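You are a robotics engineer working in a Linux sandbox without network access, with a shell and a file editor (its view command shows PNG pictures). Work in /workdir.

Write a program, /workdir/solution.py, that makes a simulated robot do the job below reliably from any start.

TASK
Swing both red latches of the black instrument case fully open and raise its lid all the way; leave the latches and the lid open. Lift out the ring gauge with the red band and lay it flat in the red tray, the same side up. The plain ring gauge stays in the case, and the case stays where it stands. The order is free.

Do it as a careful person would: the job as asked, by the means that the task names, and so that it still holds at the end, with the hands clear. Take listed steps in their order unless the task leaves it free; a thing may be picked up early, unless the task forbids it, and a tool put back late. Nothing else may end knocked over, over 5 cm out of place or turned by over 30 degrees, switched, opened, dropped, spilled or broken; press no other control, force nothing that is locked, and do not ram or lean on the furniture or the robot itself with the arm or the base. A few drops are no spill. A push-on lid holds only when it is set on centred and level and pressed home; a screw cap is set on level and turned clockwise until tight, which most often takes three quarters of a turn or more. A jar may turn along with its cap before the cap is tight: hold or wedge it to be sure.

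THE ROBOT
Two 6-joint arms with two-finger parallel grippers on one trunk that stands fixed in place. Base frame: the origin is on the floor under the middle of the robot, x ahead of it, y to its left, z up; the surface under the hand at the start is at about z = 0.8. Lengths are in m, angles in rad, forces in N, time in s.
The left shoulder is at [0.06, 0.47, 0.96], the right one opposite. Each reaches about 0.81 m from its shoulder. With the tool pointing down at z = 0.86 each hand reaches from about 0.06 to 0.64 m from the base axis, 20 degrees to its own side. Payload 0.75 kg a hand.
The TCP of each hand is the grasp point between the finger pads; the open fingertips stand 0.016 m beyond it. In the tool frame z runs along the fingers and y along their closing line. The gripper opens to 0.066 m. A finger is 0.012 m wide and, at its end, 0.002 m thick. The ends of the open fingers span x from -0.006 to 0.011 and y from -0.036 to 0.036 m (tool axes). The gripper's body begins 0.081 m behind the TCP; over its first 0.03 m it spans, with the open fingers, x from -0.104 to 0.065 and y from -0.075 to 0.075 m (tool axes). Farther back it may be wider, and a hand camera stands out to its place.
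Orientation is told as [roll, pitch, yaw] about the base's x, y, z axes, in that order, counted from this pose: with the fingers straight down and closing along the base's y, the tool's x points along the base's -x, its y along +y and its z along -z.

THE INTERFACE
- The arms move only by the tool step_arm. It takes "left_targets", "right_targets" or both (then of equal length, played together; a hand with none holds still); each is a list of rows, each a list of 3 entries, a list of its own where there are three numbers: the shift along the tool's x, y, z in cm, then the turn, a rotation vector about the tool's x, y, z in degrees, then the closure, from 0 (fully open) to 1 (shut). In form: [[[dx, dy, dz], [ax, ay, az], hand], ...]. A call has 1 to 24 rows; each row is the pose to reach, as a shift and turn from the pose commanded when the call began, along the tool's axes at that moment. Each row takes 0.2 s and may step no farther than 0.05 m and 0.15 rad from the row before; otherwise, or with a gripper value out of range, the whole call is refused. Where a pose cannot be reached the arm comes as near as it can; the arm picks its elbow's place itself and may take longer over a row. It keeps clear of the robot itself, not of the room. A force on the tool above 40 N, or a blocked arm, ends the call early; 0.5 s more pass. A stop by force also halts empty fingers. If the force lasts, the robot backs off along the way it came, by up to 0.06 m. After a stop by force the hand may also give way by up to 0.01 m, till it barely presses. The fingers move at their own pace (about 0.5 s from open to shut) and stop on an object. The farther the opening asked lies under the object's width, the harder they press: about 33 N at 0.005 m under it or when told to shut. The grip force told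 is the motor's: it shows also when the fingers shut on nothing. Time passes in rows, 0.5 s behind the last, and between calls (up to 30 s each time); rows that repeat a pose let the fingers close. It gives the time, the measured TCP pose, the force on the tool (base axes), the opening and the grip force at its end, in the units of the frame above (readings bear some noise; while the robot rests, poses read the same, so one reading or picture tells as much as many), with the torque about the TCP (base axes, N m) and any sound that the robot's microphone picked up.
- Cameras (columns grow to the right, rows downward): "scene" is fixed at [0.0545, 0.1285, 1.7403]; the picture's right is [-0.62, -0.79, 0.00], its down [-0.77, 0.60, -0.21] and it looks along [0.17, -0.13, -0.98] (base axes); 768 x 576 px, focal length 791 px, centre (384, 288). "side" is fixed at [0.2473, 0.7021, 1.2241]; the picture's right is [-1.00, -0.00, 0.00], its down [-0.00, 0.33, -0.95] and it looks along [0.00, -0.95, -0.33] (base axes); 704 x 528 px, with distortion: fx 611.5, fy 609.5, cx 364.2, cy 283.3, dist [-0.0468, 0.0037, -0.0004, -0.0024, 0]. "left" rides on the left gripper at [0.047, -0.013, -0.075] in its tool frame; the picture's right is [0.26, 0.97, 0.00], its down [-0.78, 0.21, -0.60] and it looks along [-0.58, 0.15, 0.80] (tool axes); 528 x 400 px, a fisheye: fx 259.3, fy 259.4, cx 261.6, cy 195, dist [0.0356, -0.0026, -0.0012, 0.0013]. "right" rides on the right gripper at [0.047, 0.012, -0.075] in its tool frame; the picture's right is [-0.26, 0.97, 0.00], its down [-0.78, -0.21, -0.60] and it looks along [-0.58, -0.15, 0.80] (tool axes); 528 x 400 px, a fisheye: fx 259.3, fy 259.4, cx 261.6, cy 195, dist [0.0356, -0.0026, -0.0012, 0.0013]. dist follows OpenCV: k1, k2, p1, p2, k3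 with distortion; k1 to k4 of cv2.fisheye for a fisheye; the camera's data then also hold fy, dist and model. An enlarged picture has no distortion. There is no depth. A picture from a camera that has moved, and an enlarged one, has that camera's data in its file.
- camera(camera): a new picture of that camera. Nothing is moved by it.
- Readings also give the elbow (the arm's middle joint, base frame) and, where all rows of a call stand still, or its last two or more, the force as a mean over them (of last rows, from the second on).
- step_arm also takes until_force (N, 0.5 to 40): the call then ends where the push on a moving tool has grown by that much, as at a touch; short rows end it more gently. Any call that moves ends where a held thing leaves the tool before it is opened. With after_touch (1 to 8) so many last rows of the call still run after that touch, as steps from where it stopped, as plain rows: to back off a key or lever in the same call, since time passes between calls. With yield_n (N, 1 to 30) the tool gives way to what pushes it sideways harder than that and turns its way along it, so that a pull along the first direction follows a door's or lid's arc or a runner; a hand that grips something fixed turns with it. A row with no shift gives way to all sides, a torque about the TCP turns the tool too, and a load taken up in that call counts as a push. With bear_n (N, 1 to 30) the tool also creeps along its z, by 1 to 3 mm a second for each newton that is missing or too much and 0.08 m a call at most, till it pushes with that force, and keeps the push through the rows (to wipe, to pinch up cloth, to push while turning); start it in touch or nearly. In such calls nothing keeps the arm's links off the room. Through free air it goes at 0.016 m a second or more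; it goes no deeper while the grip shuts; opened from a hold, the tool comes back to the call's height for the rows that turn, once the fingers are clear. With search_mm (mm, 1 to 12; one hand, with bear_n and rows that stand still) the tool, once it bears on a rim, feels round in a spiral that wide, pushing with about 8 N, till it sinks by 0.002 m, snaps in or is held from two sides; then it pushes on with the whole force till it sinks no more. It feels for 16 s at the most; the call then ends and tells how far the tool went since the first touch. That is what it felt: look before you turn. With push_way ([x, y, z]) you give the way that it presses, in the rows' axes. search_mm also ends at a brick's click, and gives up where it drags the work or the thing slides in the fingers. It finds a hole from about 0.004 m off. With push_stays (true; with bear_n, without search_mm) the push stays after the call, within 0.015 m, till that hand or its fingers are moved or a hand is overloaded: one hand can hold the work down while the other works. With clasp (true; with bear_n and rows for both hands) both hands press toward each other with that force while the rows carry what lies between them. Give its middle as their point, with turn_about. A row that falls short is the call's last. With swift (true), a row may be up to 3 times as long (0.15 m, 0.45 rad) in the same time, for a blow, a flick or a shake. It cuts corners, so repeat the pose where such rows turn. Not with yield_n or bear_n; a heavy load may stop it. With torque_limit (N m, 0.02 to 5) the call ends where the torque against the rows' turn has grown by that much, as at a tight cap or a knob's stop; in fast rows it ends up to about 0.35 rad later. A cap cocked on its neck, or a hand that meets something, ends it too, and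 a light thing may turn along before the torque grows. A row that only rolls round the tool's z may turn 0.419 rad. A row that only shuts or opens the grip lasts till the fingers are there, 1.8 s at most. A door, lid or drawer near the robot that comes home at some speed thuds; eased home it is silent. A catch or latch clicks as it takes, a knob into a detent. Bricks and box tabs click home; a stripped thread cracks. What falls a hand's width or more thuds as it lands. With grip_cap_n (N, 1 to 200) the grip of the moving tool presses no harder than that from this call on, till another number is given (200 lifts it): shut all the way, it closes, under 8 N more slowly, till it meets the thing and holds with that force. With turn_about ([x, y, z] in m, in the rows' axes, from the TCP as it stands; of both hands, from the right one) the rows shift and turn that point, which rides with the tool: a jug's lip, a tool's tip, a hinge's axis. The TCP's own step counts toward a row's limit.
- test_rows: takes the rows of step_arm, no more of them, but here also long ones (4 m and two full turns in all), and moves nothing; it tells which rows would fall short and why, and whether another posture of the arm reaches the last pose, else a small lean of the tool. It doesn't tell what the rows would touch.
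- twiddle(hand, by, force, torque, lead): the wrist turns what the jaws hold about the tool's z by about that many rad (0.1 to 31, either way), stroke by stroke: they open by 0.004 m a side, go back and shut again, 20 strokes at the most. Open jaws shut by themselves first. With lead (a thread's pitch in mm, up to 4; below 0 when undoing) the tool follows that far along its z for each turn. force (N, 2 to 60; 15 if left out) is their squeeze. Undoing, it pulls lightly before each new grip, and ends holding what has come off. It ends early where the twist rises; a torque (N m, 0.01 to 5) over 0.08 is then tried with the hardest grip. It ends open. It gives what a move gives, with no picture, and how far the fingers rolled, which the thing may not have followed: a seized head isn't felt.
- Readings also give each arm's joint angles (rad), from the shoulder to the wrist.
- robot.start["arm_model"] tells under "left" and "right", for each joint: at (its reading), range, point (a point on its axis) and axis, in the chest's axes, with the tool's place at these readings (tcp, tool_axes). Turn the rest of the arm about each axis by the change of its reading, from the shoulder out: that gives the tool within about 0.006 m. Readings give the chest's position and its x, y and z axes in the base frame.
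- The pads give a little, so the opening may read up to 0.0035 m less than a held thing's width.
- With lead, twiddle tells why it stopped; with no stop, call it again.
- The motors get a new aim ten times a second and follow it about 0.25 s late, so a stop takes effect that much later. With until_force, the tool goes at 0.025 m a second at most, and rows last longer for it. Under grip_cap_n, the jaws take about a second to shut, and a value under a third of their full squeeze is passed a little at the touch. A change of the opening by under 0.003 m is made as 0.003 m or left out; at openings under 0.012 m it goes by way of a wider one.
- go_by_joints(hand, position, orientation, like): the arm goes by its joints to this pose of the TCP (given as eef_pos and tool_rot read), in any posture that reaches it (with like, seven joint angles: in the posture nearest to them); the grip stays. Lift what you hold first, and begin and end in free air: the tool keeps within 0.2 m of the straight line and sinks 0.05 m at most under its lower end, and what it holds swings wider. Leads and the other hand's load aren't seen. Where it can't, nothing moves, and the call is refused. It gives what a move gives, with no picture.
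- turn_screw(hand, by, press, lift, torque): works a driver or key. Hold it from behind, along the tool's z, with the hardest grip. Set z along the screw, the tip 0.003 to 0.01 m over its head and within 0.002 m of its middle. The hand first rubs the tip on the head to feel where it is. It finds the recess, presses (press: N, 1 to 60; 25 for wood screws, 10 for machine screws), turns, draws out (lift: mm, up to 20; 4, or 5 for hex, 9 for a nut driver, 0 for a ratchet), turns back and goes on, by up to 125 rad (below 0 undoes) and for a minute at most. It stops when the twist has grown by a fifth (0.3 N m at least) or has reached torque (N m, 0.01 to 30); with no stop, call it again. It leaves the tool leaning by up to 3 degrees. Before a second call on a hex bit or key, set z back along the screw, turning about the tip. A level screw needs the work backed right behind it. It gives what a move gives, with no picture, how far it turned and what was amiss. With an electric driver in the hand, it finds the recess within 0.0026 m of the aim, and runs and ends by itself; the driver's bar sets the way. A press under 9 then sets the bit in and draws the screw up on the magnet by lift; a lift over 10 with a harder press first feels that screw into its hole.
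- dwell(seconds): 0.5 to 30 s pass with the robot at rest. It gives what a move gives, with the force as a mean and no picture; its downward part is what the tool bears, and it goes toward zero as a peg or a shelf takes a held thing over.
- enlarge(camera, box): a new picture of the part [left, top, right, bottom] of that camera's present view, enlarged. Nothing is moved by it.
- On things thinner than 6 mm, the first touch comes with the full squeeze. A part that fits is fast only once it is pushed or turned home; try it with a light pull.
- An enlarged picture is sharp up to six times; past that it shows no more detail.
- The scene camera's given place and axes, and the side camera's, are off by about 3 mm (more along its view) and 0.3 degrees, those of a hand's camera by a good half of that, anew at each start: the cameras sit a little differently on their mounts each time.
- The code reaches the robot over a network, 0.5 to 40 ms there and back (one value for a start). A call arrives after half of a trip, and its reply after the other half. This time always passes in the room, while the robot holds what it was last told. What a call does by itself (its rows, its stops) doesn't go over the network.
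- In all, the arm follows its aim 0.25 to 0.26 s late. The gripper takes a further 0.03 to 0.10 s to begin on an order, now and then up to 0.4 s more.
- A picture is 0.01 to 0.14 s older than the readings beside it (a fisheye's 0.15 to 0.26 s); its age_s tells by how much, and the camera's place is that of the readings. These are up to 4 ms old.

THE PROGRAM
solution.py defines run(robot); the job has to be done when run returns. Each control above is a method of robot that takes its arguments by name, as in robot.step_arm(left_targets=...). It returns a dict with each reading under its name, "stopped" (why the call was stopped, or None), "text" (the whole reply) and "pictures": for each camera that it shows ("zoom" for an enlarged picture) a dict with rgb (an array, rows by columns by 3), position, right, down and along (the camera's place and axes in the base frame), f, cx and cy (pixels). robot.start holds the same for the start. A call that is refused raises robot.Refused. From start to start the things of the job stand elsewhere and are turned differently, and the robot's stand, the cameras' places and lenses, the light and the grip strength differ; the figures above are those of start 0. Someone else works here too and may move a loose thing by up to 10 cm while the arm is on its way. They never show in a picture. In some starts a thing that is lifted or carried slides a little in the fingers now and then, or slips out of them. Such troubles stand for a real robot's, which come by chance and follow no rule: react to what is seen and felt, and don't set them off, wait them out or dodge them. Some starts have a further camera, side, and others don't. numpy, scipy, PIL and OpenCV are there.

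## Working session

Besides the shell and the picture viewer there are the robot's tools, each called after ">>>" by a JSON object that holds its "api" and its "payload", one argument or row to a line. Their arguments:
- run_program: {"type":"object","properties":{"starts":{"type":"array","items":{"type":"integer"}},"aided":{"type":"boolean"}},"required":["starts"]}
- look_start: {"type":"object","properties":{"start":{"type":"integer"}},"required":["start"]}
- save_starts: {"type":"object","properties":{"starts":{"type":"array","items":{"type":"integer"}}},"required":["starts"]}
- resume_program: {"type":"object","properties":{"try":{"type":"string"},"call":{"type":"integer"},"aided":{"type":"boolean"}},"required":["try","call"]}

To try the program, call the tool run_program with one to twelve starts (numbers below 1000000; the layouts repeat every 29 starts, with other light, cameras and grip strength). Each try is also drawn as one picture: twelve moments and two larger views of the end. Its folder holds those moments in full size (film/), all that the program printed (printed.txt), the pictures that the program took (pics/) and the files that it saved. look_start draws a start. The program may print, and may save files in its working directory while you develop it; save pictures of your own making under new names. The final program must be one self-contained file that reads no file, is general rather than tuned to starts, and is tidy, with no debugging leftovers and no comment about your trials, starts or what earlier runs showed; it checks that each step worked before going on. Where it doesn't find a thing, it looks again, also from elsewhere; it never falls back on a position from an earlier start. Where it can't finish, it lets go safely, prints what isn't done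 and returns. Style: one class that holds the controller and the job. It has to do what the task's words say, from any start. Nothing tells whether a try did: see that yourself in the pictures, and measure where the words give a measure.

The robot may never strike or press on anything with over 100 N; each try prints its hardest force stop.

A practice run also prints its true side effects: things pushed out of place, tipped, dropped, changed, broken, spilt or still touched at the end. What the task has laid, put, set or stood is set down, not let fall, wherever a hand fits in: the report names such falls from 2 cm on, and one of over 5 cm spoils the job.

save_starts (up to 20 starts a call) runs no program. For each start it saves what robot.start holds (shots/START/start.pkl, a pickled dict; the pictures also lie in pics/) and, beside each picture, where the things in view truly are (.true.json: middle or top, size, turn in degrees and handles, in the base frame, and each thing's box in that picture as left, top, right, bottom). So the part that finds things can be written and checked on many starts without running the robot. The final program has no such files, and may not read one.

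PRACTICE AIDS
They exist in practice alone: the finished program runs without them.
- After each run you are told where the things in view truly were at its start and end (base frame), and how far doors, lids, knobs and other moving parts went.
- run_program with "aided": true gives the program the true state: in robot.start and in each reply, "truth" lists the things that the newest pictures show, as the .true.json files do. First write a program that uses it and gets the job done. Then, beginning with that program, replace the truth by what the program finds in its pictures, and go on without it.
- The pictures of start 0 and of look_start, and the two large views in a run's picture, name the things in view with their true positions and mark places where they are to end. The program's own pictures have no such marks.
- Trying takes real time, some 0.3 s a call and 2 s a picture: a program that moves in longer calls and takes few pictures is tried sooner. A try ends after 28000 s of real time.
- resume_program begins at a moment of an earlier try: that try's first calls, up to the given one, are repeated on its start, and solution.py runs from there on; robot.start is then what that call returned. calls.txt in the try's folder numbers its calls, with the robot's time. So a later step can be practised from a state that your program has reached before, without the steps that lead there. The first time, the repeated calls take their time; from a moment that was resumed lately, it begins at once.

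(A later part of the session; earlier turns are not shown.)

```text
truly, at the end (base frame, m): left case latch middle [0.335, 0.115, 0.817], turned to 80.0 degrees (shut 0.0, open 80.0); right case latch middle [0.333, -0.069, 0.817], turned to 80.0 degrees (shut 0.0, open 80.0); instrument case lid middle [0.566, 0.021, 0.923], turned to 100.0 degrees (shut 0.0, open 100.0); red-banded ring gauge middle [0.399, -0.206, 0.813], turned -99.0 degrees; scrap tray middle [0.4, -0.206, 0.812], turned -88.0 degrees; plain impact blank middle [0.4, 0.455, 0.809], turned -86.0 degrees; plain impact blank middle [0.44, 0.455, 0.809], turned -87.0 degrees; test order middle [0.46, -0.45, 0.8], its own corners [[0.348, -0.387, 0.801], [0.363, -0.535, 0.8], [0.572, -0.513, 0.8], [0.557, -0.365, 0.8]], 100% lying open; steel specimen tray middle [0.44, 0.5, 0.808], turned -90.0 degrees; projector focus dial middle [0.535, -0.23, 0.86], turned to -0.0 degrees (shut 0.0, open 200.0)
truly, parts that move: left case latch turns from 0 (shut) to 80 (open) degrees: 0 at the start, 0 to 80 on the way, 80 at the end; right case latch turns from 0 (shut) to 80 (open) degrees: 0 at the start, 0 to 80 on the way, 80 at the end; instrument case lid turns from 0 (shut) to 100 (open) degrees: -0 at the start, -0 to 100 on the way, 100 at the end; projector lamp switch turns from 0 (shut) to 70 (open) degrees: -0 at the start, -0 to -0 on the way, -0 at the end; projector focus dial turns from 0 (shut) to 200 (open) degrees: -0 at the start, -0 to -0 on the way, -0 at the end; right window bench top drawer slides from 0 (shut) to 380 (open) mm: 0 at the start, 0 to 0 on the way, 0 at the end; projector stage slides from -10 (shut) to 10 (open) mm: 0 at the start, 0 to 0 on the way, 0 at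 the end; middle window bench drawer slides from 0 (shut) to 380 (open) mm: 0 at the start, 0 to 0 on the way, 0 at the end
The job is done.

start 39: the program ran to its end; ended at 237 s after 158 calls; force stops 0; side effects: none; picture: runs/025_start39/film.png
truly, at the start (base frame, m): left case latch middle [0.362, 0.162, 0.836], turned to 0.0 degrees (shut 0.0, open 80.0); right case latch middle [0.362, -0.022, 0.836], turned to 0.0 degrees (shut 0.0, open 80.0); instrument case lid middle [0.461, 0.07, 0.85], turned to -0.0 degrees (shut 0.0, open 100.0); scrap tray middle [0.357, -0.268, 0.812], turned -16.0 degrees; projector lamp switch middle [0.485, -0.15, 0.86], turned to -0.0 degrees (shut 0.0, open 70.0); projector focus dial middle [0.485, -0.23, 0.86], turned to -0.0 degrees (shut 0.0, open 200.0); thread ring gauge middle [0.461, 0.12, 0.814], turned -88.0 degrees; instrument case middle [0.454, 0.07, 0.818], turned -90.0 degrees; notching machine clamp lever middle [0.64, 0.335, 1.023], turned to 0.0 degrees (shut 0.0, open 70.0); notching machine wheel middle [0.66, 0.154, 0.923], turned to 0.0 degrees (shut 0.0, open 720.0)
truly, at the end (base frame, m): left case latch middle [0.338, 0.144, 0.817], turned to 80.0 degrees (shut 0.0, open 80.0); right case latch middle [0.351, -0.039, 0.817], turned to 80.0 degrees (shut 0.0, open 80.0); instrument case lid middle [0.576, 0.069, 0.923], turned to 100.0 degrees (shut 0.0, open 100.0); red-banded ring gauge middle [0.354, -0.265, 0.813], turned -101.0 degrees; scrap tray middle [0.357, -0.268, 0.812], turned -16.0 degrees; plain impact blank middle [0.35, 0.455, 0.809], turned -86.0 degrees; plain impact blank middle [0.39, 0.455, 0.809], turned -87.0 degrees; steel specimen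 tray middle [0.39, 0.5, 0.808], turned -90.0 degrees; test order middle [0.41, -0.45, 0.8], its own corners [[0.298, -0.387, 0.801], [0.313, -0.535, 0.8], [0.522, -0.513, 0.8], [0.507, -0.365, 0.8]], 100% lying open; projector focus dial middle [0.485, -0.23, 0.86], turned to -0.0 degrees (shut 0.0, open 200.0); projector stage wheel middle [0.59, -0.469, 0.871], turned to 0.0 degrees (shut -360.0, open 360.0)
truly, parts that move: left case latch turns from 0 (shut) to 80 (open) degrees: 0 at the start, 0 to 80 on the way, 80 at the end; right case latch turns from 0 (shut) to 80 (open) degrees: 0 at the start, 0 to 80 on the way, 80 at the end; instrument case lid turns from 0 (shut) to 100 (open) degrees: -0 at the start, -0 to 100 on the way, 100 at the end; projector lamp switch turns from 0 (shut) to 70 (open) degrees: -0 at the start, -0 to -0 on the way, -0 at the end; projector focus dial turns from 0 (shut) to 200 (open) degrees: -0 at the start, -0 to -0 on the way, -0 at the end; notching machine clamp lever turns from 0 (shut) to 70 (open) degrees: 0 at the start, 0 to 0 on the way, 0 at the end; notching machine wheel turns from 0 (shut) to 720 (open) degrees: 0 at the start, 0 to 0 on the way, 0 at the end; projector stage wheel turns from -360 (shut) to 360 (open) degrees: 0 at the start, 0 to 0 on the way, 0 at the end
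The job is done.

start 34: the program ran to its end; ended at 203 s after 143 calls; force stops 0; side effects: none; picture: runs/025_start34/film.png
truly, at the start (base frame, m): left case latch middle [0.304, 0.062, 0.836], turned to 0.0 degrees (shut 0.0, open 80.0); right case latch middle [0.304, -0.122, 0.836], turned to 0.0 degrees (shut 0.0, open 80.0); instrument case lid middle [0.403, -0.03, 0.85], turned to -0.0 degrees (shut 0.0, open 100.0); scrap tray middle [0.439, -0.357, 0.812], turned -179.0 degrees; cooling bath power switch middle [0.555, 0.51, 0.865], turned to -0.0 degrees (shut 0.0, open 70.0); notched impact bar middle [0.4, 0.445, 0.809], turned -89.0 degrees; notched impact bar middle [0.44, 0.445, 0.809], turned -92.0 degrees; notched impact bar middle [0.48, 0.445, 0.809], turned -94.0 degrees; cooling bath temperature dial middle [0.555, 0.6, 0.865], turned to -0.0 degrees (shut 0.0, open 120.0); steel specimen tray middle [0.44, 0.4, 0.808], turned -90.0 degrees; plain impact blank middle [0.4, 0.355, 0.809], turned -86.0 degrees; plain impact blank middle [0.44, 0.355, 0.809], turned -87.0 degrees; plain impact blank middle [0.48, 0.355, 0.809], turned -88.0 degrees; projector lamp switch middle [0.535, -0.25, 0.86], turned to -0.0 degrees (shut 0.0, open 70.0); instrument case middle [0.396, -0.03, 0.818], turned -90.0 degrees; projector focus dial middle [0.535, -0.33, 0.86], turned to -0.0 degrees (shut 0.0, open 200.0)
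truly, at the end (base frame, m): left case latch middle [0.296, 0.064, 0.817], turned to 80.0 degrees (shut 0.0, open 80.0); right case latch middle [0.296, -0.12, 0.817], turned to 80.0 degrees (shut 0.0, open 80.0); instrument case lid middle [0.527, -0.028, 0.923], turned to 99.6 degrees (shut 0.0, open 100.0); red-banded ring gauge middle [0.435, -0.356, 0.813], turned -118.0 degrees; scrap tray middle [0.439, -0.357, 0.812], turned -179.0 degrees; notched impact bar middle [0.4, 0.445, 0.809], turned -89.0 degrees; plain impact blank middle [0.4, 0.355, 0.809], turned -86.0 degrees; notched impact bar middle [0.44, 0.445, 0.809], turned -92.0 degrees; steel specimen tray middle [0.44, 0.4, 0.808], turned -90.0 degrees; plain impact blank middle [0.44, 0.355, 0.809], turned -87.0 degrees; notched impact bar middle [0.48, 0.445, 0.809], turned -94.0 degrees; plain impact blank middle [0.48, 0.355, 0.809], turned -88.0 degrees; projector focus dial middle [0.535, -0.33, 0.86], turned to -0.0 degrees (shut 0.0, open 200.0); test order middle [0.46, -0.55, 0.8], its own corners [[0.348, -0.487, 0.801], [0.363, -0.635, 0.8], [0.572, -0.613, 0.8], [0.557, -0.465, 0.8]], 100% lying open; cooling bath power switch middle [0.555, 0.51, 0.865], turned to -0.0 degrees (shut 0.0, open 70.0); projector lamp switch middle [0.535, -0.25, 0.86], turned to -0.0 degrees (shut 0.0, open 70.0)
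truly, parts that move: left case latch turns from 0 (shut) to 80 (open) degrees: 0 at the start, 0 to 80 on the way, 80 at the end; right case latch turns from 0 (shut) to 80 (open) degrees: 0 at the start, 0 to 80 on the way, 80 at the end; instrument case lid turns from 0 (shut) to 100 (open) degrees: -0 at the start, -0 to 99.6 on the way, 99.6 at the end; cooling bath power switch turns from 0 (shut) to 70 (open) degrees: -0 at the start, -0 to -0 on the way, -0 at the end; cooling bath temperature dial turns from 0 (shut) to 120 (open) degrees: -0 at the start, -0 to -0 on the way, -0 at the end; projector lamp switch turns from 0 (shut) to 70 (open) degrees: -0 at the start, -0 to -0 on the way, -0 at the end; projector focus dial turns from 0 (shut) to 200 (open) degrees: -0 at the start, -0 to -0 on the way, -0 at the end; middle window bench drawer slides from 0 (shut) to 380 (open) mm: 0 at the start, 0 to 0 on the way, 0 at the end
The job is done.

start 40: the program ran to its end; ended at 196 s after 130 calls; force stops 0; side effects: none; picture: runs/025_start40/film.png
truly, at the start (base frame, m): left case latch middle [0.449, 0.112, 0.836], turned to 0.0 degrees (shut 0.0, open 80.0); right case latch middle [0.449, -0.072, 0.836], turned to 0.0 degrees (shut 0.0, open 80.0); instrument case lid middle [0.548, 0.02, 0.85], turned to -0.0 degrees (shut 0.0, open 100.0); scrap tray middle [0.446, -0.217, 0.812], turned 72.0 degrees; thread ring gauge middle [0.548, 0.07, 0.814], turned -88.0 degrees; instrument case middle [0.541, 0.02, 0.818], turned -90.0 degrees; projector lamp switch middle [0.585, -0.2, 0.86], turned to -0.0 degrees (shut 0.0, open 70.0); projector focus dial middle [0.585, -0.28, 0.86], turned to -0.0 degrees (shut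 0.0, open 200.0)
truly, at the end (base frame, m): left case latch middle [0.44, 0.107, 0.817], turned to 80.0 degrees (shut 0.0, open 80.0); right case latch middle [0.442, -0.077, 0.817], turned to 80.0 degrees (shut 0.0, open 80.0); instrument case lid middle [0.672, 0.018, 0.923], turned to 99.4 degrees (shut 0.0, open 100.0); red-banded ring gauge middle [0.449, -0.227, 0.813], turned -81.0 degrees; scrap tray middle [0.451, -0.222, 0.812], turned 71.0 degrees; plain impact blank middle [0.45, 0.405, 0.809], turned -86.0 degrees; plain impact blank middle [0.49, 0.405, 0.809], turned -87.0 degrees; steel specimen tray middle [0.49, 0.45, 0.808], turned -90.0 degrees; test order middle [0.51, -0.5, 0.8], its own corners [[0.398, -0.437, 0.801], [0.413, -0.585, 0.8], [0.622, -0.563, 0.8], [0.607, -0.415, 0.8]], 100% lying open; plain impact blank middle [0.53, 0.405, 0.809], turned -88.0 degrees
truly, parts that move: left case latch turns from 0 (shut) to 80 (open) degrees: 0 at the start, 0 to 80 on the way, 80 at the end; right case latch turns from 0 (shut) to 80 (open) degrees: 0 at the start, 0 to 80 on the way, 80 at the end; instrument case lid turns from 0 (shut) to 100 (open) degrees: -0 at the start, -0 to 99.5 on the way, 99.4 at the end; projector lamp switch turns from 0 (shut) to 70 (open) degrees: -0 at the start, -0 to -0 on the way, -0 at the end; projector focus dial turns from 0 (shut) to 200 (open) degrees: -0 at the start, -0 to -0 on the way, -0 at the end; projector stage slides from -10 (shut) to 10 (open) mm: 0 at the start, 0 to 0 on the way, 0 at the end; right window bench top drawer slides from 0 (shut) to 380 (open) mm: 0 at the start, 0 to 0 on the way, 0 at the end; notching machine wheel turns from 0 (shut) to 720 (open) degrees: 0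 at the start, 0 to 0 on the way, 0 at the end
The job is done.

start 43: the program ran to its end; ended at 228 s after 156 calls; force stops 0; side effects: none; picture: runs/025_start43/film.png
truly, at the start (base frame, m): left case latch middle [0.391, 0.302, 0.836], turned to 0.0 degrees (shut 0.0, open 80.0); right case latch middle [0.391, 0.118, 0.836], turned to 0.0 degrees (shut 0.0, open 80.0); instrument case lid middle [0.49, 0.21, 0.85], turned to -0.0 degrees (shut 0.0, open 100.0); red-banded ring gauge middle [0.49, 0.16, 0.814], turned -88.0 degrees; scrap tray middle [0.499, -0.161, 0.812], turned -94.0 degrees; test order middle [0.51, -0.45, 0.8], its own corners [[0.398, -0.387, 0.801], [0.413, -0.535, 0.8], [0.622, -0.513, 0.8], [0.607, -0.365, 0.8]], 100% lying open; plain impact blank middle [0.45, 0.455, 0.809], turned -86.0 degrees; instrument case middle [0.483, 0.21, 0.818], turned -90.0 degrees; plain impact blank middle [0.49, 0.455, 0.809], turned -87.0 degrees
truly, at the end (base frame, m): left case latch middle [0.388, 0.31, 0.817], turned to 80.0 degrees (shut 0.0, open 80.0); right case latch middle [0.382, 0.126, 0.817], turned to 80.0 degrees (shut 0.0, open 80.0); instrument case lid middle [0.617, 0.21, 0.923], turned to 99.8 degrees (shut 0.0, open 100.0); red-banded ring gauge middle [0.495, -0.162, 0.813], turned -109.0 degrees; scrap tray middle [0.498, -0.161, 0.812], turned -94.0 degrees; plain impact blank middle [0.45, 0.455, 0.809], turned -86.0 degrees; notched impact bar middle [0.45, 0.545, 0.809], turned -89.0 degrees; plain impact blank middle [0.49, 0.455, 0.809], turned -87.0 degrees; steel specimen tray middle [0.49, 0.5, 0.808], turned -90.0 degrees; test order middle [0.51, -0.45, 0.8], its own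 corners [[0.398, -0.387, 0.801], [0.413, -0.535, 0.8], [0.622, -0.513, 0.8], [0.607, -0.365, 0.8]], 100% lying open; notched impact bar middle [0.49, 0.545, 0.809], turned -92.0 degrees; plain impact blank middle [0.53, 0.455, 0.809], turned -88.0 degrees; thread ring gauge middle [0.499, 0.264, 0.814], turned -90.0 degrees; notched impact bar middle [0.53, 0.545, 0.809], turned -94.0 degrees
truly, parts that move: left case latch turns from 0 (shut) to 80 (open) degrees: 0 at the start, 0 to 80 on the way, 80 at the end; right case latch turns from 0 (shut) to 80 (open) degrees: 0 at the start, 0 to 80 on the way, 80 at the end; instrument case lid turns from 0 (shut) to 100 (open) degrees: -0 at the start, -0 to 99.8 on the way, 99.8 at the end; projector lamp switch turns from 0 (shut) to 70 (open) degrees: -0 at the start, -0 to -0 on the way, -0 at the end; projector focus dial turns from 0 (shut) to 200 (open) degrees: -0 at the start, -0 to -0 on the way, -0 at the end; middle window bench drawer slides from 0 (shut) to 380 (open) mm: 0 at the start, 0 to 0 on the way, 0 at the end; notching machine wheel turns from 0 (shut) to 720 (open) degrees: 0 at the start, 0 to 0 on the way, 0 at the end; cooling bath power switch turns from 0 (shut) to 70 (open) degrees: -0 at the start, -0 to -0 on the way, -0 at the end
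The job is done.

start 49: the program ran to its end; ended at 170 s after 116 calls; force stops 0; side effects: none; picture: runs/025_start49/film.png
truly, at the start (base frame, m): left case latch middle [0.341, 0.042, 0.836], turned to 0.0 degrees (shut 0.0, open 80.0); right case latch middle [0.341, -0.142, 0.836], turned to 0.0 degrees (shut 0.0, open 80.0); instrument case lid middle [0.44, -0.05, 0.85], turned to -0.0 degrees (shut 0.0, open 100.0); scrap tray middle [0.365, -0.261, 0.812], turned -92.0 degrees; projector lamp switch middle [0.535, -0.2, 0.86], turned to -0.0 degrees (shut 0.0, open 70.0); thread ring gauge middle [0.44, 0.0, 0.814], turned -88.0 degrees; instrument case middle [0.433, -0.05, 0.818], turned -90.0 degrees; projector focus dial middle [0.535, -0.28, 0.86], turned to -0.0 degrees (shut 0.0, open 200.0)
truly, at the end (base frame, m): left case latch middle [0.329, 0.058, 0.817], turned to 80.0 degrees (shut 0.0, open 80.0); right case latch middle [0.309, -0.125, 0.817], turned to 80.0 degrees (shut 0.0, open 80.0); instrument case lid middle [0.549, -0.059, 0.923], turned to 100.0 degrees (shut 0.0, open 100.0); red-banded ring gauge middle [0.375, -0.26, 0.813], turned -106.0 degrees; scrap tray middle [0.374, -0.259, 0.812], turned -87.0 degrees; plain impact blank middle [0.4, 0.405, 0.809], turned -86.0 degrees; notched impact bar middle [0.4, 0.495, 0.809], turned -89.0 degrees; plain impact blank middle [0.44, 0.405, 0.809], turned -87.0 degrees; steel specimen tray middle [0.44, 0.45, 0.808], turned -90.0 degrees; notched impact bar middle [0.44, 0.495, 0.809], turned -92.0 degrees; test order middle [0.46, -0.5, 0.8], its own corners [[0.348, -0.437, 0.801], [0.363, -0.585, 0.8], [0.572, -0.563, 0.8], [0.557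, -0.415, 0.8]], 100% lying open; plain impact blank middle [0.48, 0.405, 0.809], turned -88.0 degrees; notched impact bar middle [0.48, 0.495, 0.809], turned -94.0 degrees; projector focus dial middle [0.535, -0.28, 0.86], turned to -0.0 degrees (shut 0.0, open 200.0)
truly, parts that move: left case latch turns from 0 (shut) to 80 (open) degrees: 0 at the start, 0 to 80 on the way, 80 at the end; right case latch turns from 0 (shut) to 80 (open) degrees: 0 at the start, 0 to 80 on the way, 80 at the end; instrument case lid turns from 0 (shut) to 100 (open) degrees: -0 at the start, -0 to 100 on the way, 100 at the end; projector lamp switch turns from 0 (shut) to 70 (open) degrees: -0 at the start, -0 to -0 on the way, -0 at the end; projector focus dial turns from 0 (shut) to 200 (open) degrees: -0 at the start, -0 to -0 on the way, -0 at the end; middle window bench drawer slides from 0 (shut) to 380 (open) mm: 0 at the start, 0 to 0 on the way, 0 at the end; notching machine clamp lever turns from 0 (shut) to 70 (open) degrees: 0 at the start, 0 to 0 on the way, 0 at the end; notching clamp jaw slides from 0 (shut) to 13 (open) mm: 0 at the start, 0 to 0 on the way, 0 at the end
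The job is done.

start 54: the program ran to its end; ended at 186 s after 135 calls; force stops 0; side effects: none; picture: runs/025_start54/film.png
truly, at the start (base frame, m): left case latch middle [0.291, -0.009, 0.836], turned to 0.0 degrees (shut 0.0, open 80.0); right case latch middle [0.291, -0.193, 0.836], turned to 0.0 degrees (shut 0.0, open 80.0); instrument case lid middle [0.39, -0.101, 0.85], turned to -0.0 degrees (shut 0.0, open 100.0); red-banded ring gauge middle [0.39, -0.151, 0.814], turned -88.0 degrees; scrap tray middle [0.376, -0.315, 0.812], turned 86.0 degrees; cooling bath power switch middle [0.505, 0.51, 0.865], turned to -0.0 degrees (shut 0.0, open 70.0); cooling bath temperature dial middle [0.505, 0.6, 0.865], turned to -0.0 degrees (shut 0.0, open 120.0); notched impact bar middle [0.39, 0.445, 0.809], turned -92.0 degrees; notched impact bar middle [0.43, 0.445, 0.809], turned -94.0 degrees; notched impact bar middle [0.35, 0.445, 0.809], turned -89.0 degrees; projector focus dial middle [0.485, -0.33, 0.86], turned to -0.0 degrees (shut 0.0, open 200.0); steel specimen tray middle [0.39, 0.4, 0.808], turned -90.0 degrees; projector lamp switch middle [0.485, -0.25, 0.86], turned to -0.0 degrees (shut 0.0, open 70.0); plain impact blank middle [0.39, 0.355, 0.809], turned -87.0 degrees; plain impact blank middle [0.43, 0.355, 0.809], turned -88.0 degrees; plain impact blank middle [0.35, 0.355, 0.809], turned -86.0 degrees
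truly, at the end (base frame, m): left case latch middle [0.275, 0.006, 0.817], turned to 80.0 degrees (shut 0.0, open 80.0); right case latch middle [0.258, -0.178, 0.817], turned to 80.0 degrees (shut 0.0, open 80.0); instrument case lid middle [0.498, -0.107, 0.923], turned to 100.0 degrees (shut 0.0, open 100.0); red-banded ring gauge middle [0.365, -0.318, 0.813], turned -110.0 degrees; scrap tray middle [0.376, -0.316, 0.812], turned 86.0 degrees; notched impact bar middle [0.35, 0.445, 0.809], turned -89.0 degrees; plain impact blank middle [0.35, 0.355, 0.809], turned -86.0 degrees; notched impact bar middle [0.39, 0.445, 0.809], turned -92.0 degrees; steel specimen tray middle [0.39, 0.4, 0.808], turned -90.0 degrees; plain impact blank middle [0.39, 0.355, 0.809], turned -87.0 degrees; notched impact bar middle [0.43, 0.445, 0.809], turned -94.0 degrees; plain impact blank middle [0.43, 0.355, 0.809], turned -88.0 degrees; projector focus dial middle [0.485, -0.33, 0.86], turned to -0.0 degrees (shut 0.0, open 200.0); cooling bath power switch middle [0.505, 0.51, 0.865], turned to -0.0 degrees (shut 0.0, open 70.0); test order middle [0.41, -0.55, 0.8], its own corners [[0.298, -0.487, 0.801], [0.313, -0.635, 0.8], [0.522, -0.613, 0.8], [0.507, -0.465, 0.8]], 100% lying open; projector lamp switch middle [0.485, -0.25, 0.86], turned to -0.0 degrees (shut 0.0, open 70.0)
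truly, parts that move: left case latch turns from 0 (shut) to 80 (open) degrees: 0 at the start, 0 to 80 on the way, 80 at the end; right case latch turns from 0 (shut) to 80 (open) degrees: 0 at the start, 0 to 80 on the way, 80 at the end; instrument case lid turns from 0 (shut) to 100 (open) degrees: -0 at the start, -0 to 100 on the way, 100 at the end; cooling bath power switch turns from 0 (shut) to 70 (open) degrees: -0 at the start, -0 to -0 on the way, -0 at the end; cooling bath temperature dial turns from 0 (shut) to 120 (open) degrees: -0 at the start, -0 to -0 on the way, -0 at the end; projector focus dial turns from 0 (shut) to 200 (open) degrees: -0 at the start, -0 to -0 on the way, -0 at the end; projector lamp switch turns from 0 (shut) to 70 (open) degrees: -0 at the start, -0 to -0 on the way, -0 at the end; projector stage slides from -10 (shut) to 10 (open) mm: 0 at the start, 0 to 0 on the way, 0 at the end
The job is done.

start 29: the program ran to its end; ended at 382 s after 270 calls; force stops 0; side effects: master nogo was dropped, not set down; red-banded ring gauge was let fall 7 cm into its place; picture: runs/025_start29/film.png
truly, at the start (base frame, m): left case latch middle [0.291, 0.204, 0.836], turned to 0.0 degrees (shut 0.0, open 80.0); right case latch middle [0.291, 0.02, 0.836], turned to 0.0 degrees (shut 0.0, open 80.0); instrument case lid middle [0.39, 0.112, 0.85], turned to -0.0 degrees (shut 0.0, open 100.0); red-banded ring gauge middle [0.39, 0.062, 0.814], turned -88.0 degrees; scrap tray middle [0.379, -0.199, 0.812], turned -120.0 degrees; instrument case middle [0.383, 0.112, 0.818], turned -90.0 degrees; projector lamp switch middle [0.485, -0.2, 0.86], turned to -0.0 degrees (shut 0.0, open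 70.0); plain impact blank middle [0.35, 0.405, 0.809], turned -86.0 degrees; notching machine clamp lever middle [0.64, 0.285, 1.023], turned to 0.0 degrees (shut 0.0, open 70.0); plain impact blank middle [0.39, 0.405, 0.809], turned -87.0 degrees; notching clamp jaw middle [0.649, 0.23, 0.978], slid to 0.0 (shut 0.0, open 0.013); plain impact blank middle [0.43, 0.405, 0.809], turned -88.0 degrees; projector focus dial middle [0.485, -0.28, 0.86], turned to -0.0 degrees (shut 0.0, open 200.0); steel specimen tray middle [0.39, 0.45, 0.808], turned -90.0 degrees; notching ram middle [0.693, 0.23, 1.163], slid to 0.0 (shut 0.0, open 0.12); notched impact bar middle [0.35, 0.495, 0.809], turned -89.0 degrees
truly, at the end (base frame, m): left case latch middle [0.284, 0.198, 0.817], turned to 80.0 degrees (shut 0.0, open 80.0); right case latch middle [0.288, 0.014, 0.817], turned to 80.0 degrees (shut 0.0, open 80.0); instrument case lid middle [0.518, 0.111, 0.923], turned to 100.0 degrees (shut 0.0, open 100.0); red-banded ring gauge middle [0.396, -0.057, 0.809], turned -92.0 degrees; scrap tray middle [0.379, -0.199, 0.812], turned -120.0 degrees; plain impact blank middle [0.35, 0.405, 0.809], turned -86.0 degrees; notched impact bar middle [0.35, 0.495, 0.809], turned -89.0 degrees; plain impact blank middle [0.39, 0.405, 0.809], turned -87.0 degrees; steel specimen tray middle [0.39, 0.45, 0.808], turned -90.0 degrees; notched impact bar middle [0.39, 0.495, 0.809], turned -92.0 degrees; plain impact blank middle [0.43, 0.405, 0.809], turned -88.0 degrees; notched impact bar middle [0.43, 0.495, 0.809], turned -94.0 degrees; cooling bath power switch middle [0.505, 0.56, 0.865], turned to -0.0 degrees (shut 0.0, open 70.0); test order middle [0.41, -0.5, 0.8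], its own corners [[0.298, -0.437, 0.801], [0.313, -0.585, 0.8], [0.522, -0.563, 0.8], [0.507, -0.415, 0.8]], 100% lying open; projector focus dial middle [0.485, -0.28, 0.86], turned to -0.0 degrees (shut 0.0, open 200.0); thread ring gauge middle [0.397, 0.159, 0.814], turned -87.0 degrees
truly, parts that move: left case latch turns from 0 (shut) to 80 (open) degrees: 0 at the start, 0 to 80 on the way, 80 at the end; right case latch turns from 0 (shut) to 80 (open) degrees: 0 at the start, 0 to 80 on the way, 80 at the end; instrument case lid turns from 0 (shut) to 100 (open) degrees: -0 at the start, -0 to 100 on the way, 100 at the end; projector lamp switch turns from 0 (shut) to 70 (open) degrees: -0 at the start, -0 to -0 on the way, -0 at the end; notching machine clamp lever turns from 0 (shut) to 70 (open) degrees: 0 at the start, 0 to 0 on the way, 0 at the end; notching clamp jaw slides from 0 (shut) to 13 (open) mm: 0 at the start, 0 to 0 on the way, 0 at the end; projector focus dial turns from 0 (shut) to 200 (open) degrees: -0 at the start, -0 to -0 on the way, -0 at the end; notching ram slides from 0 (shut) to 120 (open) mm: 0 at the start, 0 to 0 on the way, 0 at the end
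Stopped: the ring gauge could not be laid in the tray
Not done: the ring gauge

start 33: the program ran to its end; ended at 228 s after 162 calls; force stops 0; side effects: none; picture: runs/025_start33/film.png
truly, at the start (base frame, m): left case latch middle [0.341, 0.261, 0.836], turned to 0.0 degrees (shut 0.0, open 80.0); right case latch middle [0.341, 0.077, 0.836], turned to 0.0 degrees (shut 0.0, open 80.0); instrument case lid middle [0.44, 0.169, 0.85], turned to -0.0 degrees (shut 0.0, open 100.0); scrap tray middle [0.423, -0.182, 0.812], turned 168.0 degrees; plain impact blank middle [0.4, 0.405, 0.809], turned -86.0 degrees; plain impact blank middle [0.44, 0.405, 0.809], turned -87.0 degrees; thread ring gauge middle [0.44, 0.219, 0.814], turned -88.0 degrees; notched impact bar middle [0.4, 0.495, 0.809], turned -89.0 degrees; steel specimen tray middle [0.44, 0.45, 0.808], turned -90.0 degrees; plain impact blank middle [0.48, 0.405, 0.809], turned -88.0 degrees; instrument case middle [0.433, 0.169, 0.818], turned -90.0 degrees; notched impact bar middle [0.44, 0.495, 0.809], turned -92.0 degrees; test order middle [0.46, -0.5, 0.8], its own corners [[0.348, -0.437, 0.801], [0.363, -0.585, 0.8], [0.572, -0.563, 0.8], [0.557, -0.415, 0.8]], 100% lying open; notched impact bar middle [0.48, 0.495, 0.809], turned -94.0 degrees; notching machine clamp lever middle [0.69, 0.285, 1.023], turned to 0.0 degrees (shut 0.0, open 70.0); projector focus dial middle [0.535, -0.28, 0.86], turned to -0.0 degrees (shut 0.0, open 200.0)
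truly, at the end (base frame, m): left case latch middle [0.333, 0.255, 0.817], turned to 80.0 degrees (shut 0.0, open 80.0); right case latch middle [0.336, 0.072, 0.817], turned to 80.0 degrees (shut 0.0, open 80.0); instrument case lid middle [0.566, 0.167, 0.923], turned to 100.0 degrees (shut 0.0, open 100.0); red-banded ring gauge middle [0.425, -0.182, 0.813], turned -112.0 degrees; scrap tray middle [0.422, -0.182, 0.812], turned 169.0 degrees; plain impact blank middle [0.4, 0.405, 0.809], turned -86.0 degrees; notched impact bar middle [0.4, 0.495, 0.809], turned -89.0 degrees; plain impact blank middle [0.44, 0.405, 0.809], turned -87.0 degrees; steel specimen tray middle [0.44, 0.45, 0.808], turned -90.0 degrees; notched impact bar middle [0.44, 0.495, 0.809], turned -92.0 degrees; test order middle [0.46, -0.5, 0.8], its own corners [[0.348, -0.437, 0.801], [0.363, -0.585, 0.8], [0.572, -0.563, 0.8], [0.557, -0.415, 0.8]], 100% lying open; plain impact blank middle [0.48, 0.405, 0.809], turned -88.0 degrees; notched impact bar middle [0.48, 0.495, 0.809], turned -94.0 degrees; projector focus dial middle [0.535, -0.28, 0.86], turned to -0.0 degrees (shut 0.0, open 200.0); thread ring gauge middle [0.445, 0.215, 0.814], turned -87.0 degrees; cooling bath power switch middle [0.555, 0.56, 0.865], turned to -0.0 degrees (shut 0.0, open 70.0)
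truly, parts that move: left case latch turns from 0 (shut) to 80 (open) degrees: 0 at the start, 0 to 80 on the way, 80 at the end; right case latch turns from 0 (shut) to 80 (open) degrees: 0 at the start, 0 to 80 on the way, 80 at the end; instrument case lid turns from 0 (shut) to 100 (open) degrees: -0 at the start, -0 to 100 on the way, 100 at the end; notching machine clamp lever turns from 0 (shut) to 70 (open) degrees: 0 at the start, 0 to 0 on the way, 0 at the end; projector focus dial turns from 0 (shut) to 200 (open) degrees: -0 at the start, -0 to -0 on the way, -0 at the end; cooling bath power switch turns from 0 (shut) to 70 (open) degrees: -0 at the start, -0 to -0 on the way, -0 at the end; projector lamp switch turns from 0 (shut) to 70 (open) degrees: -0 at the start, -0 to -0 on the way, -0 at the end; middle window bench drawer slides from 0 (shut) to 380 (open) mm: 0 at the start, 0 to 0 on the way, 0 at the end
The job is done.
```

```bash
cd /workdir; python3 dev/phases.py runs/025_*; grep -n "choose_grasp" runs/025_start29/dev.txt | head -3
```

```text
start21 F p21(2,4,0) s80 p29(4,-6,1) s80 lift 86~86 94~94 100~100 take del take del | total 8,0,-0
start29 F p30(2,3,0) s80 p32(2,-5,-0) s80(2,-3,2) lift 86~87 94~94 100~100 take del take del take del take! take! take! take! take! take! take! | total 8,-4,1
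start33 F p34(2,3,0) s80 p23(4,-6,0) s80 lift 87~87 94~93 100~100 take del take del | total 6,-3,1
start34 F p25(2,-3,0) s80 p26(2,3,-0) s80 lift 86~87 93~94 100~101 take STOPslip del take del | total 5,2,0
start38 F p27 s80 p27(2,-3,0) s80 lift 87~86 93~93 100~100 take del | total 4,-1,-1
start39 F p32(3,5,0) s80 p30(3,-6,0) s80 lift 87~87 94~94(-4,-3,2) 100~100(-6,-6,2) take STOPslip del take del | total -4,-10,4
start40 F p34(2,3,0) s80 p25(3,-4,0) s80 lift 86~86 93~93 99~99 take del | total 5,-4,1
start43 F p32(2,4,-0) s80(2,4,-1) p33(2,-4,0) s80 lift 87~87 94~94 100~100 take del take del | total 7,4,-2
start47 F p36(2,3,0) s80 p30(3,-5,0) s80 lift 86~87 94~94 100~100 take del | total 4,-2,0
start49 F p31(4,-6,0) s80(2,-4,1) p35(2,7,-0) s80 lift(-4,2,-1) 91~91(-6,1,-3) 100~100(-6,4,-3) take del | total -9,4,-6
start53 F p28(3,5,0) s80 p33(3,-5,0) s80 lift 87~87 94~94 100~100 take del | total 6,-0,-1
start54 F p34(1,-3,0) s80 p32(2,3,-0) s80 lift 90~91(-6,0,-3) 100~100(-7,4,-3) take del | total -12,5,-5
125:115 choose_grasp -> (right,35,0,[0.379,-0.197,59.37])  | L80(6,-6,0) R80(9,-6,0) lid100.0 ring[0.398,0.058,0.814]t0
159:145 choose_grasp -> (right,40,0,[0.379,-0.197,59.367])  | L80(6,-6,0) R80(9,-6,0) lid100.0 ring[0.399,0.061,0.814]t0
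195:177 choose_grasp -> (right,40,0,[0.379,-0.197,59.407])  | L80(6,-6,0) R80(9,-6,0) lid100.0 ring[0.408,0.066,0.814]t0
```

```bash
cd /workdir; awk '/choose_grasp/{f=1} f' runs/025_start29/dev.txt | sed 's/L80([^)]*) R80([^)]*) lid100.0 //' | cut -c1-190 | head -70
```

```text
115 choose_grasp -> (right,35,0,[0.379,-0.197,59.37])  | ring[0.398,0.058,0.814]t0
116    . l 5 [338, 140, 968] e [0.9, -3.5, 2.3] w 0.066 ring[0.398,0.058,0.814]t0
117    . l 13 [220, 421, 1102] e [-0.4, -0.9, -2.0] w 0.066 ring[0.398,0.058,0.814]t0
118    . r 24 [386, 42, 862] e [3.5, 0.4, 2.1] w 0.066 ring[0.398,0.058,0.814]t0
119    . r 1 [386, 42, 861] e [3.8, 0.2, 3.0] w 0.066 ring[0.398,0.058,0.814]t0
120    . r 2 [389, 45, 864] e [0.8, -2.3, -0.2] w 0.066 ring[0.398,0.058,0.814]t0
122 fit_ring -> ([409.3,61.0,813.4],[-11.9,13.5,999.8]) (1.000,150,(-0.200,-0.300,-0.600,-0.800,-0.700)) | ring[0.398,0.058,0.814]t0
123    . r 5 [394, 38, 834] e [2.0, 1.8, 2.3] w 0.0659 ring[0.398,0.058,0.814]t0
124    . r 2 [398, 40, 837] e [-2.4, 0.8, -0.5] w 0.066 ring[0.398,0.058,0.814]t0
125    . r 2 [397, 41, 838] e [-1.5, -0.6, -1.9] w 0.066 ring[0.398,0.058,0.814]t0
126    . r 2 [396, 38, 834] e [0.1, 2.5, 2.4] w 0.066 ring[0.398,0.058,0.814]t0
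127    . r 8 [409, 60, 825] e [-0.8, -0.9, -0.7] w 0.066 ring[0.398,0.058,0.814]t0
128    . r 2 [409, 60, 825] e [-1.0, -0.9, -0.6] w 0.0593 ring[0.399,0.057,0.814]t0
128 take_ring right -> True  | ring[0.399,0.057,0.814]t0
129    . r 8 [409, 59, 866] e [-1.0, -0.3, 2.0] w 0.0593 ring[0.399,0.057,0.855]t1
130    . r 13 [393, -68, 868] e [-0.2, -2.1, 0.0] w 0.0593 ring[0.385,-0.07,0.857]t0
131    . r 15 [350, -220, 869] e [0.4, -1.9, -1.4] w 0.0593 ring[0.342,-0.223,0.858]t0
132 fit_tray -> [0.38,-0.196,59.466] (0.830,0.950)[[0.379,-0.199,0.812],-120.0] | ring[0.342,-0.223,0.858]t0
133 fit_tray -> [0.719,-0.125,66.958] (0.300,1.000)[[0.379,-0.199,0.812],-120.0] | ring[0.342,-0.223,0.858]t0
133 follow_tray right -> False  | ring[0.342,-0.223,0.858]t0
134    . r 15 [395, -67, 871] e [-2.2, -2.5, -2.8] w 0.0593 ring[0.386,-0.07,0.86]t1
135    . r 13 [409, 62, 870] e [-0.4, -2.2, -2.3] w 0.0593 ring[0.399,0.06,0.859]t1
136    . r 8 [409, 64, 825] e [-0.1, -4.1, -6.0] w 0.0593 ring[0.399,0.061,0.814]t0
136 set_down right -> True  | ring[0.399,0.061,0.814]t0
136 deliver_ring right -> None  | ring[0.399,0.061,0.814]t0
137    . r 2 [409, 64, 825] e [-0.3, -4.0, -5.9] w 0.0593 ring[0.399,0.061,0.814]t0
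138    . r 2 [406, 65, 825] e [2.3, -5.2, -6.0] w 0.066 ring[0.399,0.061,0.814]t0
139    . r 7 [405, 60, 867] e [3.4, -0.4, 2.3] w 0.066 ring[0.399,0.061,0.814]t0
140    . r 8 [369, 60, 968] e [-0.3, -0.1, 1.7] w 0.066 ring[0.399,0.061,0.814]t0
141    . r 18 [220, -420, 1101] e [0.2, -0.1, -0.9] w 0.066 ring[0.399,0.061,0.814]t0
142 fit_tray -> [0.379,-0.197,59.367] (0.990,0.950)[[0.379,-0.199,0.812],-120.0] | ring[0.399,0.061,0.814]t0
142 shows_disc -> False 0.0 | ring[0.399,0.061,0.814]t0
143    . l 20 [390, 89, 936] e [-0.2, 0.4, -0.6] w 0.066 ring[0.399,0.061,0.814]t0
145 fit_ring -> ([404.7,67.8,814.2],[-26.5,25.4,999.3]) (1.000,150,(-0.200,0.500,0.200,-1.500,-1.500)) | ring[0.399,0.061,0.814]t0
145 choose_grasp -> (right,40,0,[0.379,-0.197,59.367])  | ring[0.399,0.061,0.814]t0
146    . l 5 [348, 90, 970] e [2.1, -0.6, 0.5] w 0.066 ring[0.399,0.061,0.814]t0
147    . l 14 [219, 420, 1101] e [1.4, -0.3, -0.9] w 0.066 ring[0.399,0.061,0.814]t0
148    . r 24 [391, 45, 863] e [0.3, 1.7, 2.1] w 0.066 ring[0.399,0.061,0.814]t0
149    . r 1 [390, 45, 863] e [0.7, 1.1, 2.4] w 0.066 ring[0.399,0.061,0.814]t0
150    . r 2 [390, 47, 864] e [1.3, -0.5, 0.7] w 0.066 ring[0.399,0.061,0.814]t0
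152 fit_ring -> ([409.4,65.0,814.5],[-18.3,12.0,999.8]) (1.000,160,(0.900,0.400,0.500,-0.700,-1.000)) | ring[0.399,0.061,0.814]t0
153    . r 5 [394, 42, 834] e [1.1, 2.1, 3.0] w 0.066 ring[0.399,0.061,0.814]t0
154    . r 2 [396, 44, 837] e [-0.8, -0.2, 0.3] w 0.066 ring[0.399,0.061,0.814]t0
155    . r 8 [409, 62, 825] e [-1.7, 0.5, 0.0] w 0.066 ring[0.399,0.061,0.814]t0
156    . r 2 [409, 62, 825] e [-1.6, 0.3, 0.1] w 0.0592 ring[0.401,0.06,0.814]t0
156 take_ring right -> True  | ring[0.401,0.06,0.814]t0
157    . r 8 [409, 63, 865] e [-1.7, -1.3, 2.7] w 0.0592 ring[0.401,0.062,0.854]t0
158    . r 13 [393, -66, 867] e [0.2, -2.9, 0.5] w 0.0592 ring[0.386,-0.068,0.856]t0
159    . r 15 [363, -210, 880] e [-13.3, -11.4, -12.4] w 0.0592 ring[0.357,-0.213,0.869]t1
160    . r 2 [362, -211, 880] e [-12.8, -11.3, -12.2] w 0.0592 ring[0.357,-0.213,0.869]t1
161    . r 2 [362, -211, 880] e [-12.6, -11.2, -12.2] w 0.0592 ring[0.357,-0.213,0.869]t1
162    . r 2 [362, -211, 880] e [-12.5, -11.1, -12.2] w 0.0592 ring[0.356,-0.213,0.869]t1
162 follow_tray right -> False  | ring[0.356,-0.213,0.869]t1
163    . r 15 [399, -64, 865] e [-6.3, -4.5, 3.2] w 0.0592 ring[0.392,-0.066,0.853]t2
164    . r 2 [398, -65, 864] e [-5.6, -4.0, 3.6] w 0.0592 ring[0.391,-0.067,0.853]t2
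165    . r 13 [415, 63, 865] e [-5.5, -1.6, 3.3] w 0.0592 ring[0.406,0.062,0.853]t1
166    . r 2 [414, 66, 869] e [-5.0, -3.8, -0.9] w 0.0592 ring[0.406,0.065,0.858]t1
167    . r 8 [416, 67, 825] e [-7.3, -5.5, -6.7] w 0.0592 ring[0.408,0.066,0.814]t0
167 set_down right -> True  | ring[0.408,0.066,0.814]t0
167 deliver_ring right -> None  | ring[0.408,0.066,0.814]t0
168    . r 2 [416, 67, 825] e [-7.4, -5.2, -6.5] w 0.0592 ring[0.408,0.066,0.814]t0
169    . r 2 [414, 68, 825] e [-4.8, -6.2, -5.7] w 0.0655 ring[0.408,0.066,0.814]t0
170    . r 7 [413, 64, 854] e [-3.5, -2.1, 14.4] w 0.066 ring[0.408,0.066,0.814]t0
171    . r 8 [377, 66, 956] e [-7.8, -4.5, 13.6] w 0.066 ring[0.408,0.066,0.814]t0
172    . r 18 [222, -408, 1110] e [-2.1, -12.4, -10.5] w 0.066 ring[0.408,0.066,0.814]t0
173 fit_tray -> [0.379,-0.197,59.407] (0.990,0.950)[[0.379,-0.199,0.812],-120.0] | ring[0.408,0.066,0.814]t0
173 shows_disc -> False 0.0 | ring[0.408,0.066,0.814]t0
174    . l 20 [400, 92, 936] e [-2.0, 1.2, -0.7] w 0.066 ring[0.408,0.066,0.814]t0
175    . l 2 [396, 95, 932] e [1.5, -2.2, 3.3] w 0.066 ring[0.408,0.066,0.814]t0
177 fit_ring -> ([412.7,73.4,813.7],[-20.3,2.4,999.8]) (1.000,150,(-0.800,0.800,-0.300,-0.100,-1.200)) | ring[0.408,0.066,0.814]t0
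```

```bash
cd /workdir; awk '/choose_grasp/{f=1} f' runs/025_start29/dev.txt | sed 's/L80([^)]*) R80([^)]*) lid100.0 //' | cut -c1-170 | sed -n 71,135p; cat dev/kept.py; ls runs/025_start29/pics | tail -50 | tr '\n' ' '
```

```text
177 choose_grasp -> (right,40,0,[0.379,-0.197,59.407])  | ring[0.408,0.066,0.814]t0
178    . l 5 [356, 94, 968] e [1.2, -1.0, 2.3] w 0.066 ring[0.408,0.066,0.814]t0
179    . l 14 [219, 421, 1101] e [1.2, -1.0, -0.6] w 0.066 ring[0.408,0.066,0.814]t0
180    . r 24 [402, 43, 853] e [-2.8, 9.0, 11.2] w 0.066 ring[0.408,0.066,0.814]t0
181    . r 2 [404, 50, 851] e [-5.3, 1.6, 13.9] w 0.066 ring[0.408,0.066,0.814]t0
182    . r 2 [403, 56, 854] e [-3.6, -4.4, 10.9] w 0.066 ring[0.408,0.066,0.814]t0
184 fit_ring -> ([418.1,69.3,814.8],[-25.0,4.6,999.7]) (1.000,150,(0.000,-0.100,0.800,-0.300,-1.400)) | ring[0.408,0.066,0.814]t0
185    . r 5 [412, 52, 842] e [-7.7, -4.3, -4.7] w 0.066 ring[0.408,0.066,0.814]t0
186    . r 2 [405, 48, 833] e [-1.4, 0.0, 4.3] w 0.066 ring[0.408,0.066,0.814]t0
187    . r 2 [404, 48, 832] e [0.4, -0.1, 5.2] w 0.066 ring[0.408,0.066,0.814]t0
188    . r 2 [405, 48, 833] e [-0.6, 0.4, 5.0] w 0.066 ring[0.408,0.066,0.814]t0
189    . r 8 [417, 64, 825] e [-0.8, 2.4, 0.6] w 0.0659 ring[0.409,0.067,0.814]t0
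190    . r 2 [417, 64, 825] e [-0.9, 2.2, 0.7] w 0.0592 ring[0.411,0.066,0.814]t0
190 take_ring right -> True  | ring[0.411,0.066,0.814]t0
191    . r 8 [417, 66, 855] e [-1.1, 0.4, 12.7] w 0.0592 ring[0.411,0.068,0.845]t0
192    . r 2 [418, 69, 860] e [-2.0, -2.8, 8.2] w 0.0592 ring[0.412,0.072,0.849]t1
193    . r 2 [419, 68, 859] e [-3.3, -1.6, 8.5] w 0.0592 ring[0.414,0.07,0.849]t2
194    . r 13 [398, -65, 866] e [-1.4, -2.7, 1.9] w 0.0592 ring[0.394,-0.064,0.855]t1
195    . r 15 [349, -220, 880] e [2.2, -1.5, -4.8] w 0.0592 ring[0.346,-0.22,0.869]t2
196    . r 2 [352, -226, 879] e [-1.0, 4.5, -3.8] w 0.0592 ring[0.35,-0.226,0.868]t2
197 fit_tray -> [0.38,-0.196,59.344] (0.830,0.940)[[0.379,-0.199,0.812],-120.0] | ring[0.35,-0.226,0.868]t2
198 fit_tray -> [0.381,-0.202,66.347] (0.710,0.990)[[0.379,-0.199,0.812],-120.0] | ring[0.349,-0.226,0.868]t2
198 follow_tray right -> True  | ring[0.349,-0.226,0.868]t2
199    . r 3 [353, -225, 875] e [0.0, 2.2, -6.0] w 0.0592 ring[0.35,-0.225,0.864]t1
200    . r 2 [353, -227, 868] e [0.2, 4.7, 1.6] w 0.0592 ring[0.35,-0.227,0.857]t1
201    . r 5 [379, -208, 867] e [-0.8, 3.7, 0.9] w 0.0592 ring[0.376,-0.208,0.856]t1
202    . r 8 [378, -209, 854] e [0.2, 4.7, -35.6] w 0.0592 ring[0.375,-0.209,0.844]t0
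202 set_down right -> False  | ring[0.375,-0.209,0.844]t0
203    . r 8 [384, -205, 905] e [-6.4, 0.5, -37.2] w 0.0592 ring[0.381,-0.204,0.894]t1
204    . r 13 [398, -64, 896] e [-1.0, -3.8, -28.6] w 0.0592 ring[0.393,-0.062,0.886]t1
205    . r 2 [398, -64, 897] e [-1.1, -4.0, -28.9] w 0.0592 ring[0.393,-0.062,0.886]t1
206    . r 2 [398, -64, 897] e [-1.2, -4.2, -28.9] w 0.0592 ring[0.393,-0.062,0.886]t1
206 deliver_ring right -> None  | ring[0.393,-0.062,0.886]t1
207    . r 2 [399, -66, 891] e [-2.0, -2.1, -23.7] w 0.0592 ring[0.394,-0.064,0.88]t1
208    . r 2 [400, -64, 893] e [-3.5, -3.6, -25.5] w 0.066 ring[0.396,-0.057,0.809]t0
209    . r 7 [403, -61, 947] e [-6.4, -7.1, -28.9] w 0.066 ring[0.396,-0.057,0.809]t0
210    . r 6 [363, -62, 997] e [-6.1, -6.0, -27.0] w 0.066 ring[0.396,-0.057,0.809]t0
211    . r 15 [224, -404, 1148] e [-3.9, -15.5, -48.2] w 0.066 ring[0.396,-0.057,0.809]t0
212 fit_tray -> [0.379,-0.197,59.357] (0.990,0.950)[[0.379,-0.199,0.812],-120.0] | ring[0.396,-0.057,0.809]t0
212 shows_disc -> False 0.0 | ring[0.396,-0.057,0.809]t0
213    . r 20 [384, -80, 964] e [-4.0, -5.3, -28.9] w 0.066 ring[0.396,-0.057,0.809]t0
215 fit_ring -> ([411.8,-56.0,803.8],[-1.7,42.9,999.1]) (1.000,140,(2.800,1.300,-10.200,-2.500,-0.100)) | ring[0.396,-0.057,0.809]t0
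215 choose_grasp -> (right,30,0,[0.379,-0.197,59.357])  | ring[0.396,-0.057,0.809]t0
216    . r 7 [400, -73, 884] e [-3.4, -1.1, -28.5] w 0.066 ring[0.396,-0.057,0.809]t0
218 fit_ring -> ([407.9,-54.7,809.2],[-24.5,7.6,999.7]) (1.000,150,(1.400,1.200,-4.800,-0.400,-1.400)) | ring[0.396,-0.057,0.809]t0
219    . r 5 [396, -72, 861] e [-3.2, -1.2, -28.3] w 0.066 ring[0.396,-0.057,0.809]t0
219 take_ring right -> False  | ring[0.396,-0.057,0.809]t0
220    . r 7 [398, -68, 910] e [-5.8, -5.1, -27.4] w 0.066 ring[0.396,-0.057,0.809]t0
221    . r 5 [398, -72, 965] e [-6.3, -7.2, -30.0] w 0.066 ring[0.396,-0.057,0.809]t0
223 fit_ring -> ([410.9,-56.8,806.7],[-35.8,29.5,998.9]) (1.000,140,(0.900,1.700,-7.300,-1.700,-2.100)) | ring[0.396,-0.057,0.809]t0
223 choose_grasp -> (right,35,0,[0.379,-0.197,59.357])  | ring[0.396,-0.057,0.809]t0
224    . r 6 [398, -76, 886] e [-2.7, 0.6, -28.0] w 0.066 ring[0.396,-0.057,0.809]t0
226 fit_ring -> ([407.3,-54.0,808.4],[-20.8,2.5,999.8]) (1.000,150,(2.500,1.600,-5.600,-0.100,-1.200)) | ring[0.396,-0.057,0.809]t0
227    . r 5 [395, -73, 861] e [-3.0, 0.5, -29.8] w 0.066 ring[0.396,-0.057,0.809]t0
227 take_ring right -> False  | ring[0.396,-0.057,0.809]t0
228    . r 7 [397, -67, 910] e [-5.2, -6.2, -28.0] w 0.066 ring[0.396,-0.057,0.809]t0
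229    . r 5 [397, -74, 967] e [-6.3, -6.2, -31.3] w 0.066 ring[0.396,-0.057,0.809]t0
231 fit_ring -> ([410.6,-56.8,806.1],[-11.1,46.2,998.9]) (1.000,140,(1.400,0.400,-7.900,-2.700,-0.600)) | ring[0.396,-0.057,0.809]t0
231 choose_grasp -> (right,30,-15,[0.379,-0.197,59.357])  | ring[0.396,-0.057,0.809]t0
232    . r 6 [394, -69, 886] e [-2.5, -1.5, -28.9] w 0.066 ring[0.396,-0.057,0.809]t0
234 fit_ring -> ([408.8,-54.5,810.7],[-36.8,4.0,999.3]) (1.000,150,(1.400,1.300,-3.300,-0.200,-2.100)) | ring[0.396,-0.057,0.809]t0
235    . r 5 [393, -69, 863] e [-4.2, 0.4, -29.3] w 0.066 ring[0.396,-0.057,0.809]t0
235 take_ring right -> False  | ring[0.396,-0.057,0.809]t0
236    . r 7 [395, -62, 912] e [-5.5, -6.3, -27.9] w 0.066 ring[0.396,-0.057,0.809]t0
237    . r 6 [398, -74, 965] e [-7.2, -7.0, -29.9] w 0.066 ring[0.396,-0.057,0.809]t0
"""kept.py out names cols maxn runs... : contact sheet of the kept views"""
import pickle,sys,cv2,numpy as np
out,names,cols,sl=sys.argv[1],sys.argv[2].split(','),int(sys.argv[3]),sys.argv[4]
ims=[]
for run in sys.argv[5:]:
    ks=[k for k in pickle.load(open(f'runs/{run}/kept.pkl','rb')) if k['name'] in names and k['args'][0]['position'][2]<1.5]
    for k in eval(f'ks[{sl}]'):
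        im=k['args'][0]['rgb']; h=int(360*im.shape[0]/im.shape[1]); c=np.zeros((360,360,3),np.uint8); c[:h]=cv2.resize(im,(360,h),interpolation=cv2.INTER_AREA)
        cv2.putText(c,f"{run[4:]} {k['n']} {k['name'][4:]} {'ok' if k['result'] is not None else 'None'}",(3,14),0,0.5,(255,255,0),1); ims.append(c)
while len(ims)%cols: ims.append(ims[0]*0)
cv2.imwrite(out,np.vstack([np.hstack(ims[i:i+cols]) for i in range(0,len(ims),cols)])[...,::-1])
251_zoom.json 251_zoom.png 255_right.json 255_right.png 256_zoom.json 256_zoom.png 258_right.json 258_right.png 259_zoom.json 259_zoom.png 264_right.json 264_right.png 265_zoom.json 265_zoom.png 267_right.json 267_right.png 268_zoom.json 268_zoom.png 272_right.json 272_right.png 273_zoom.json 273_zoom.png 275_right.json 275_right.png 276_zoom.json 276_zoom.png 280_right.json 280_right.png 281_zoom.json 281_zoom.png 283_right.json 283_right.png 284_zoom.json 284_zoom.png 289_right.json 289_right.png 290_zoom.json 290_zoom.png 292_right.json 292_right.png 293_zoom.json 293_zoom.png 297_right.json 297_right.png 298_zoom.json 298_zoom.png 300_right.json 300_right.png 301_zoom.json 301_zoom.png 
```

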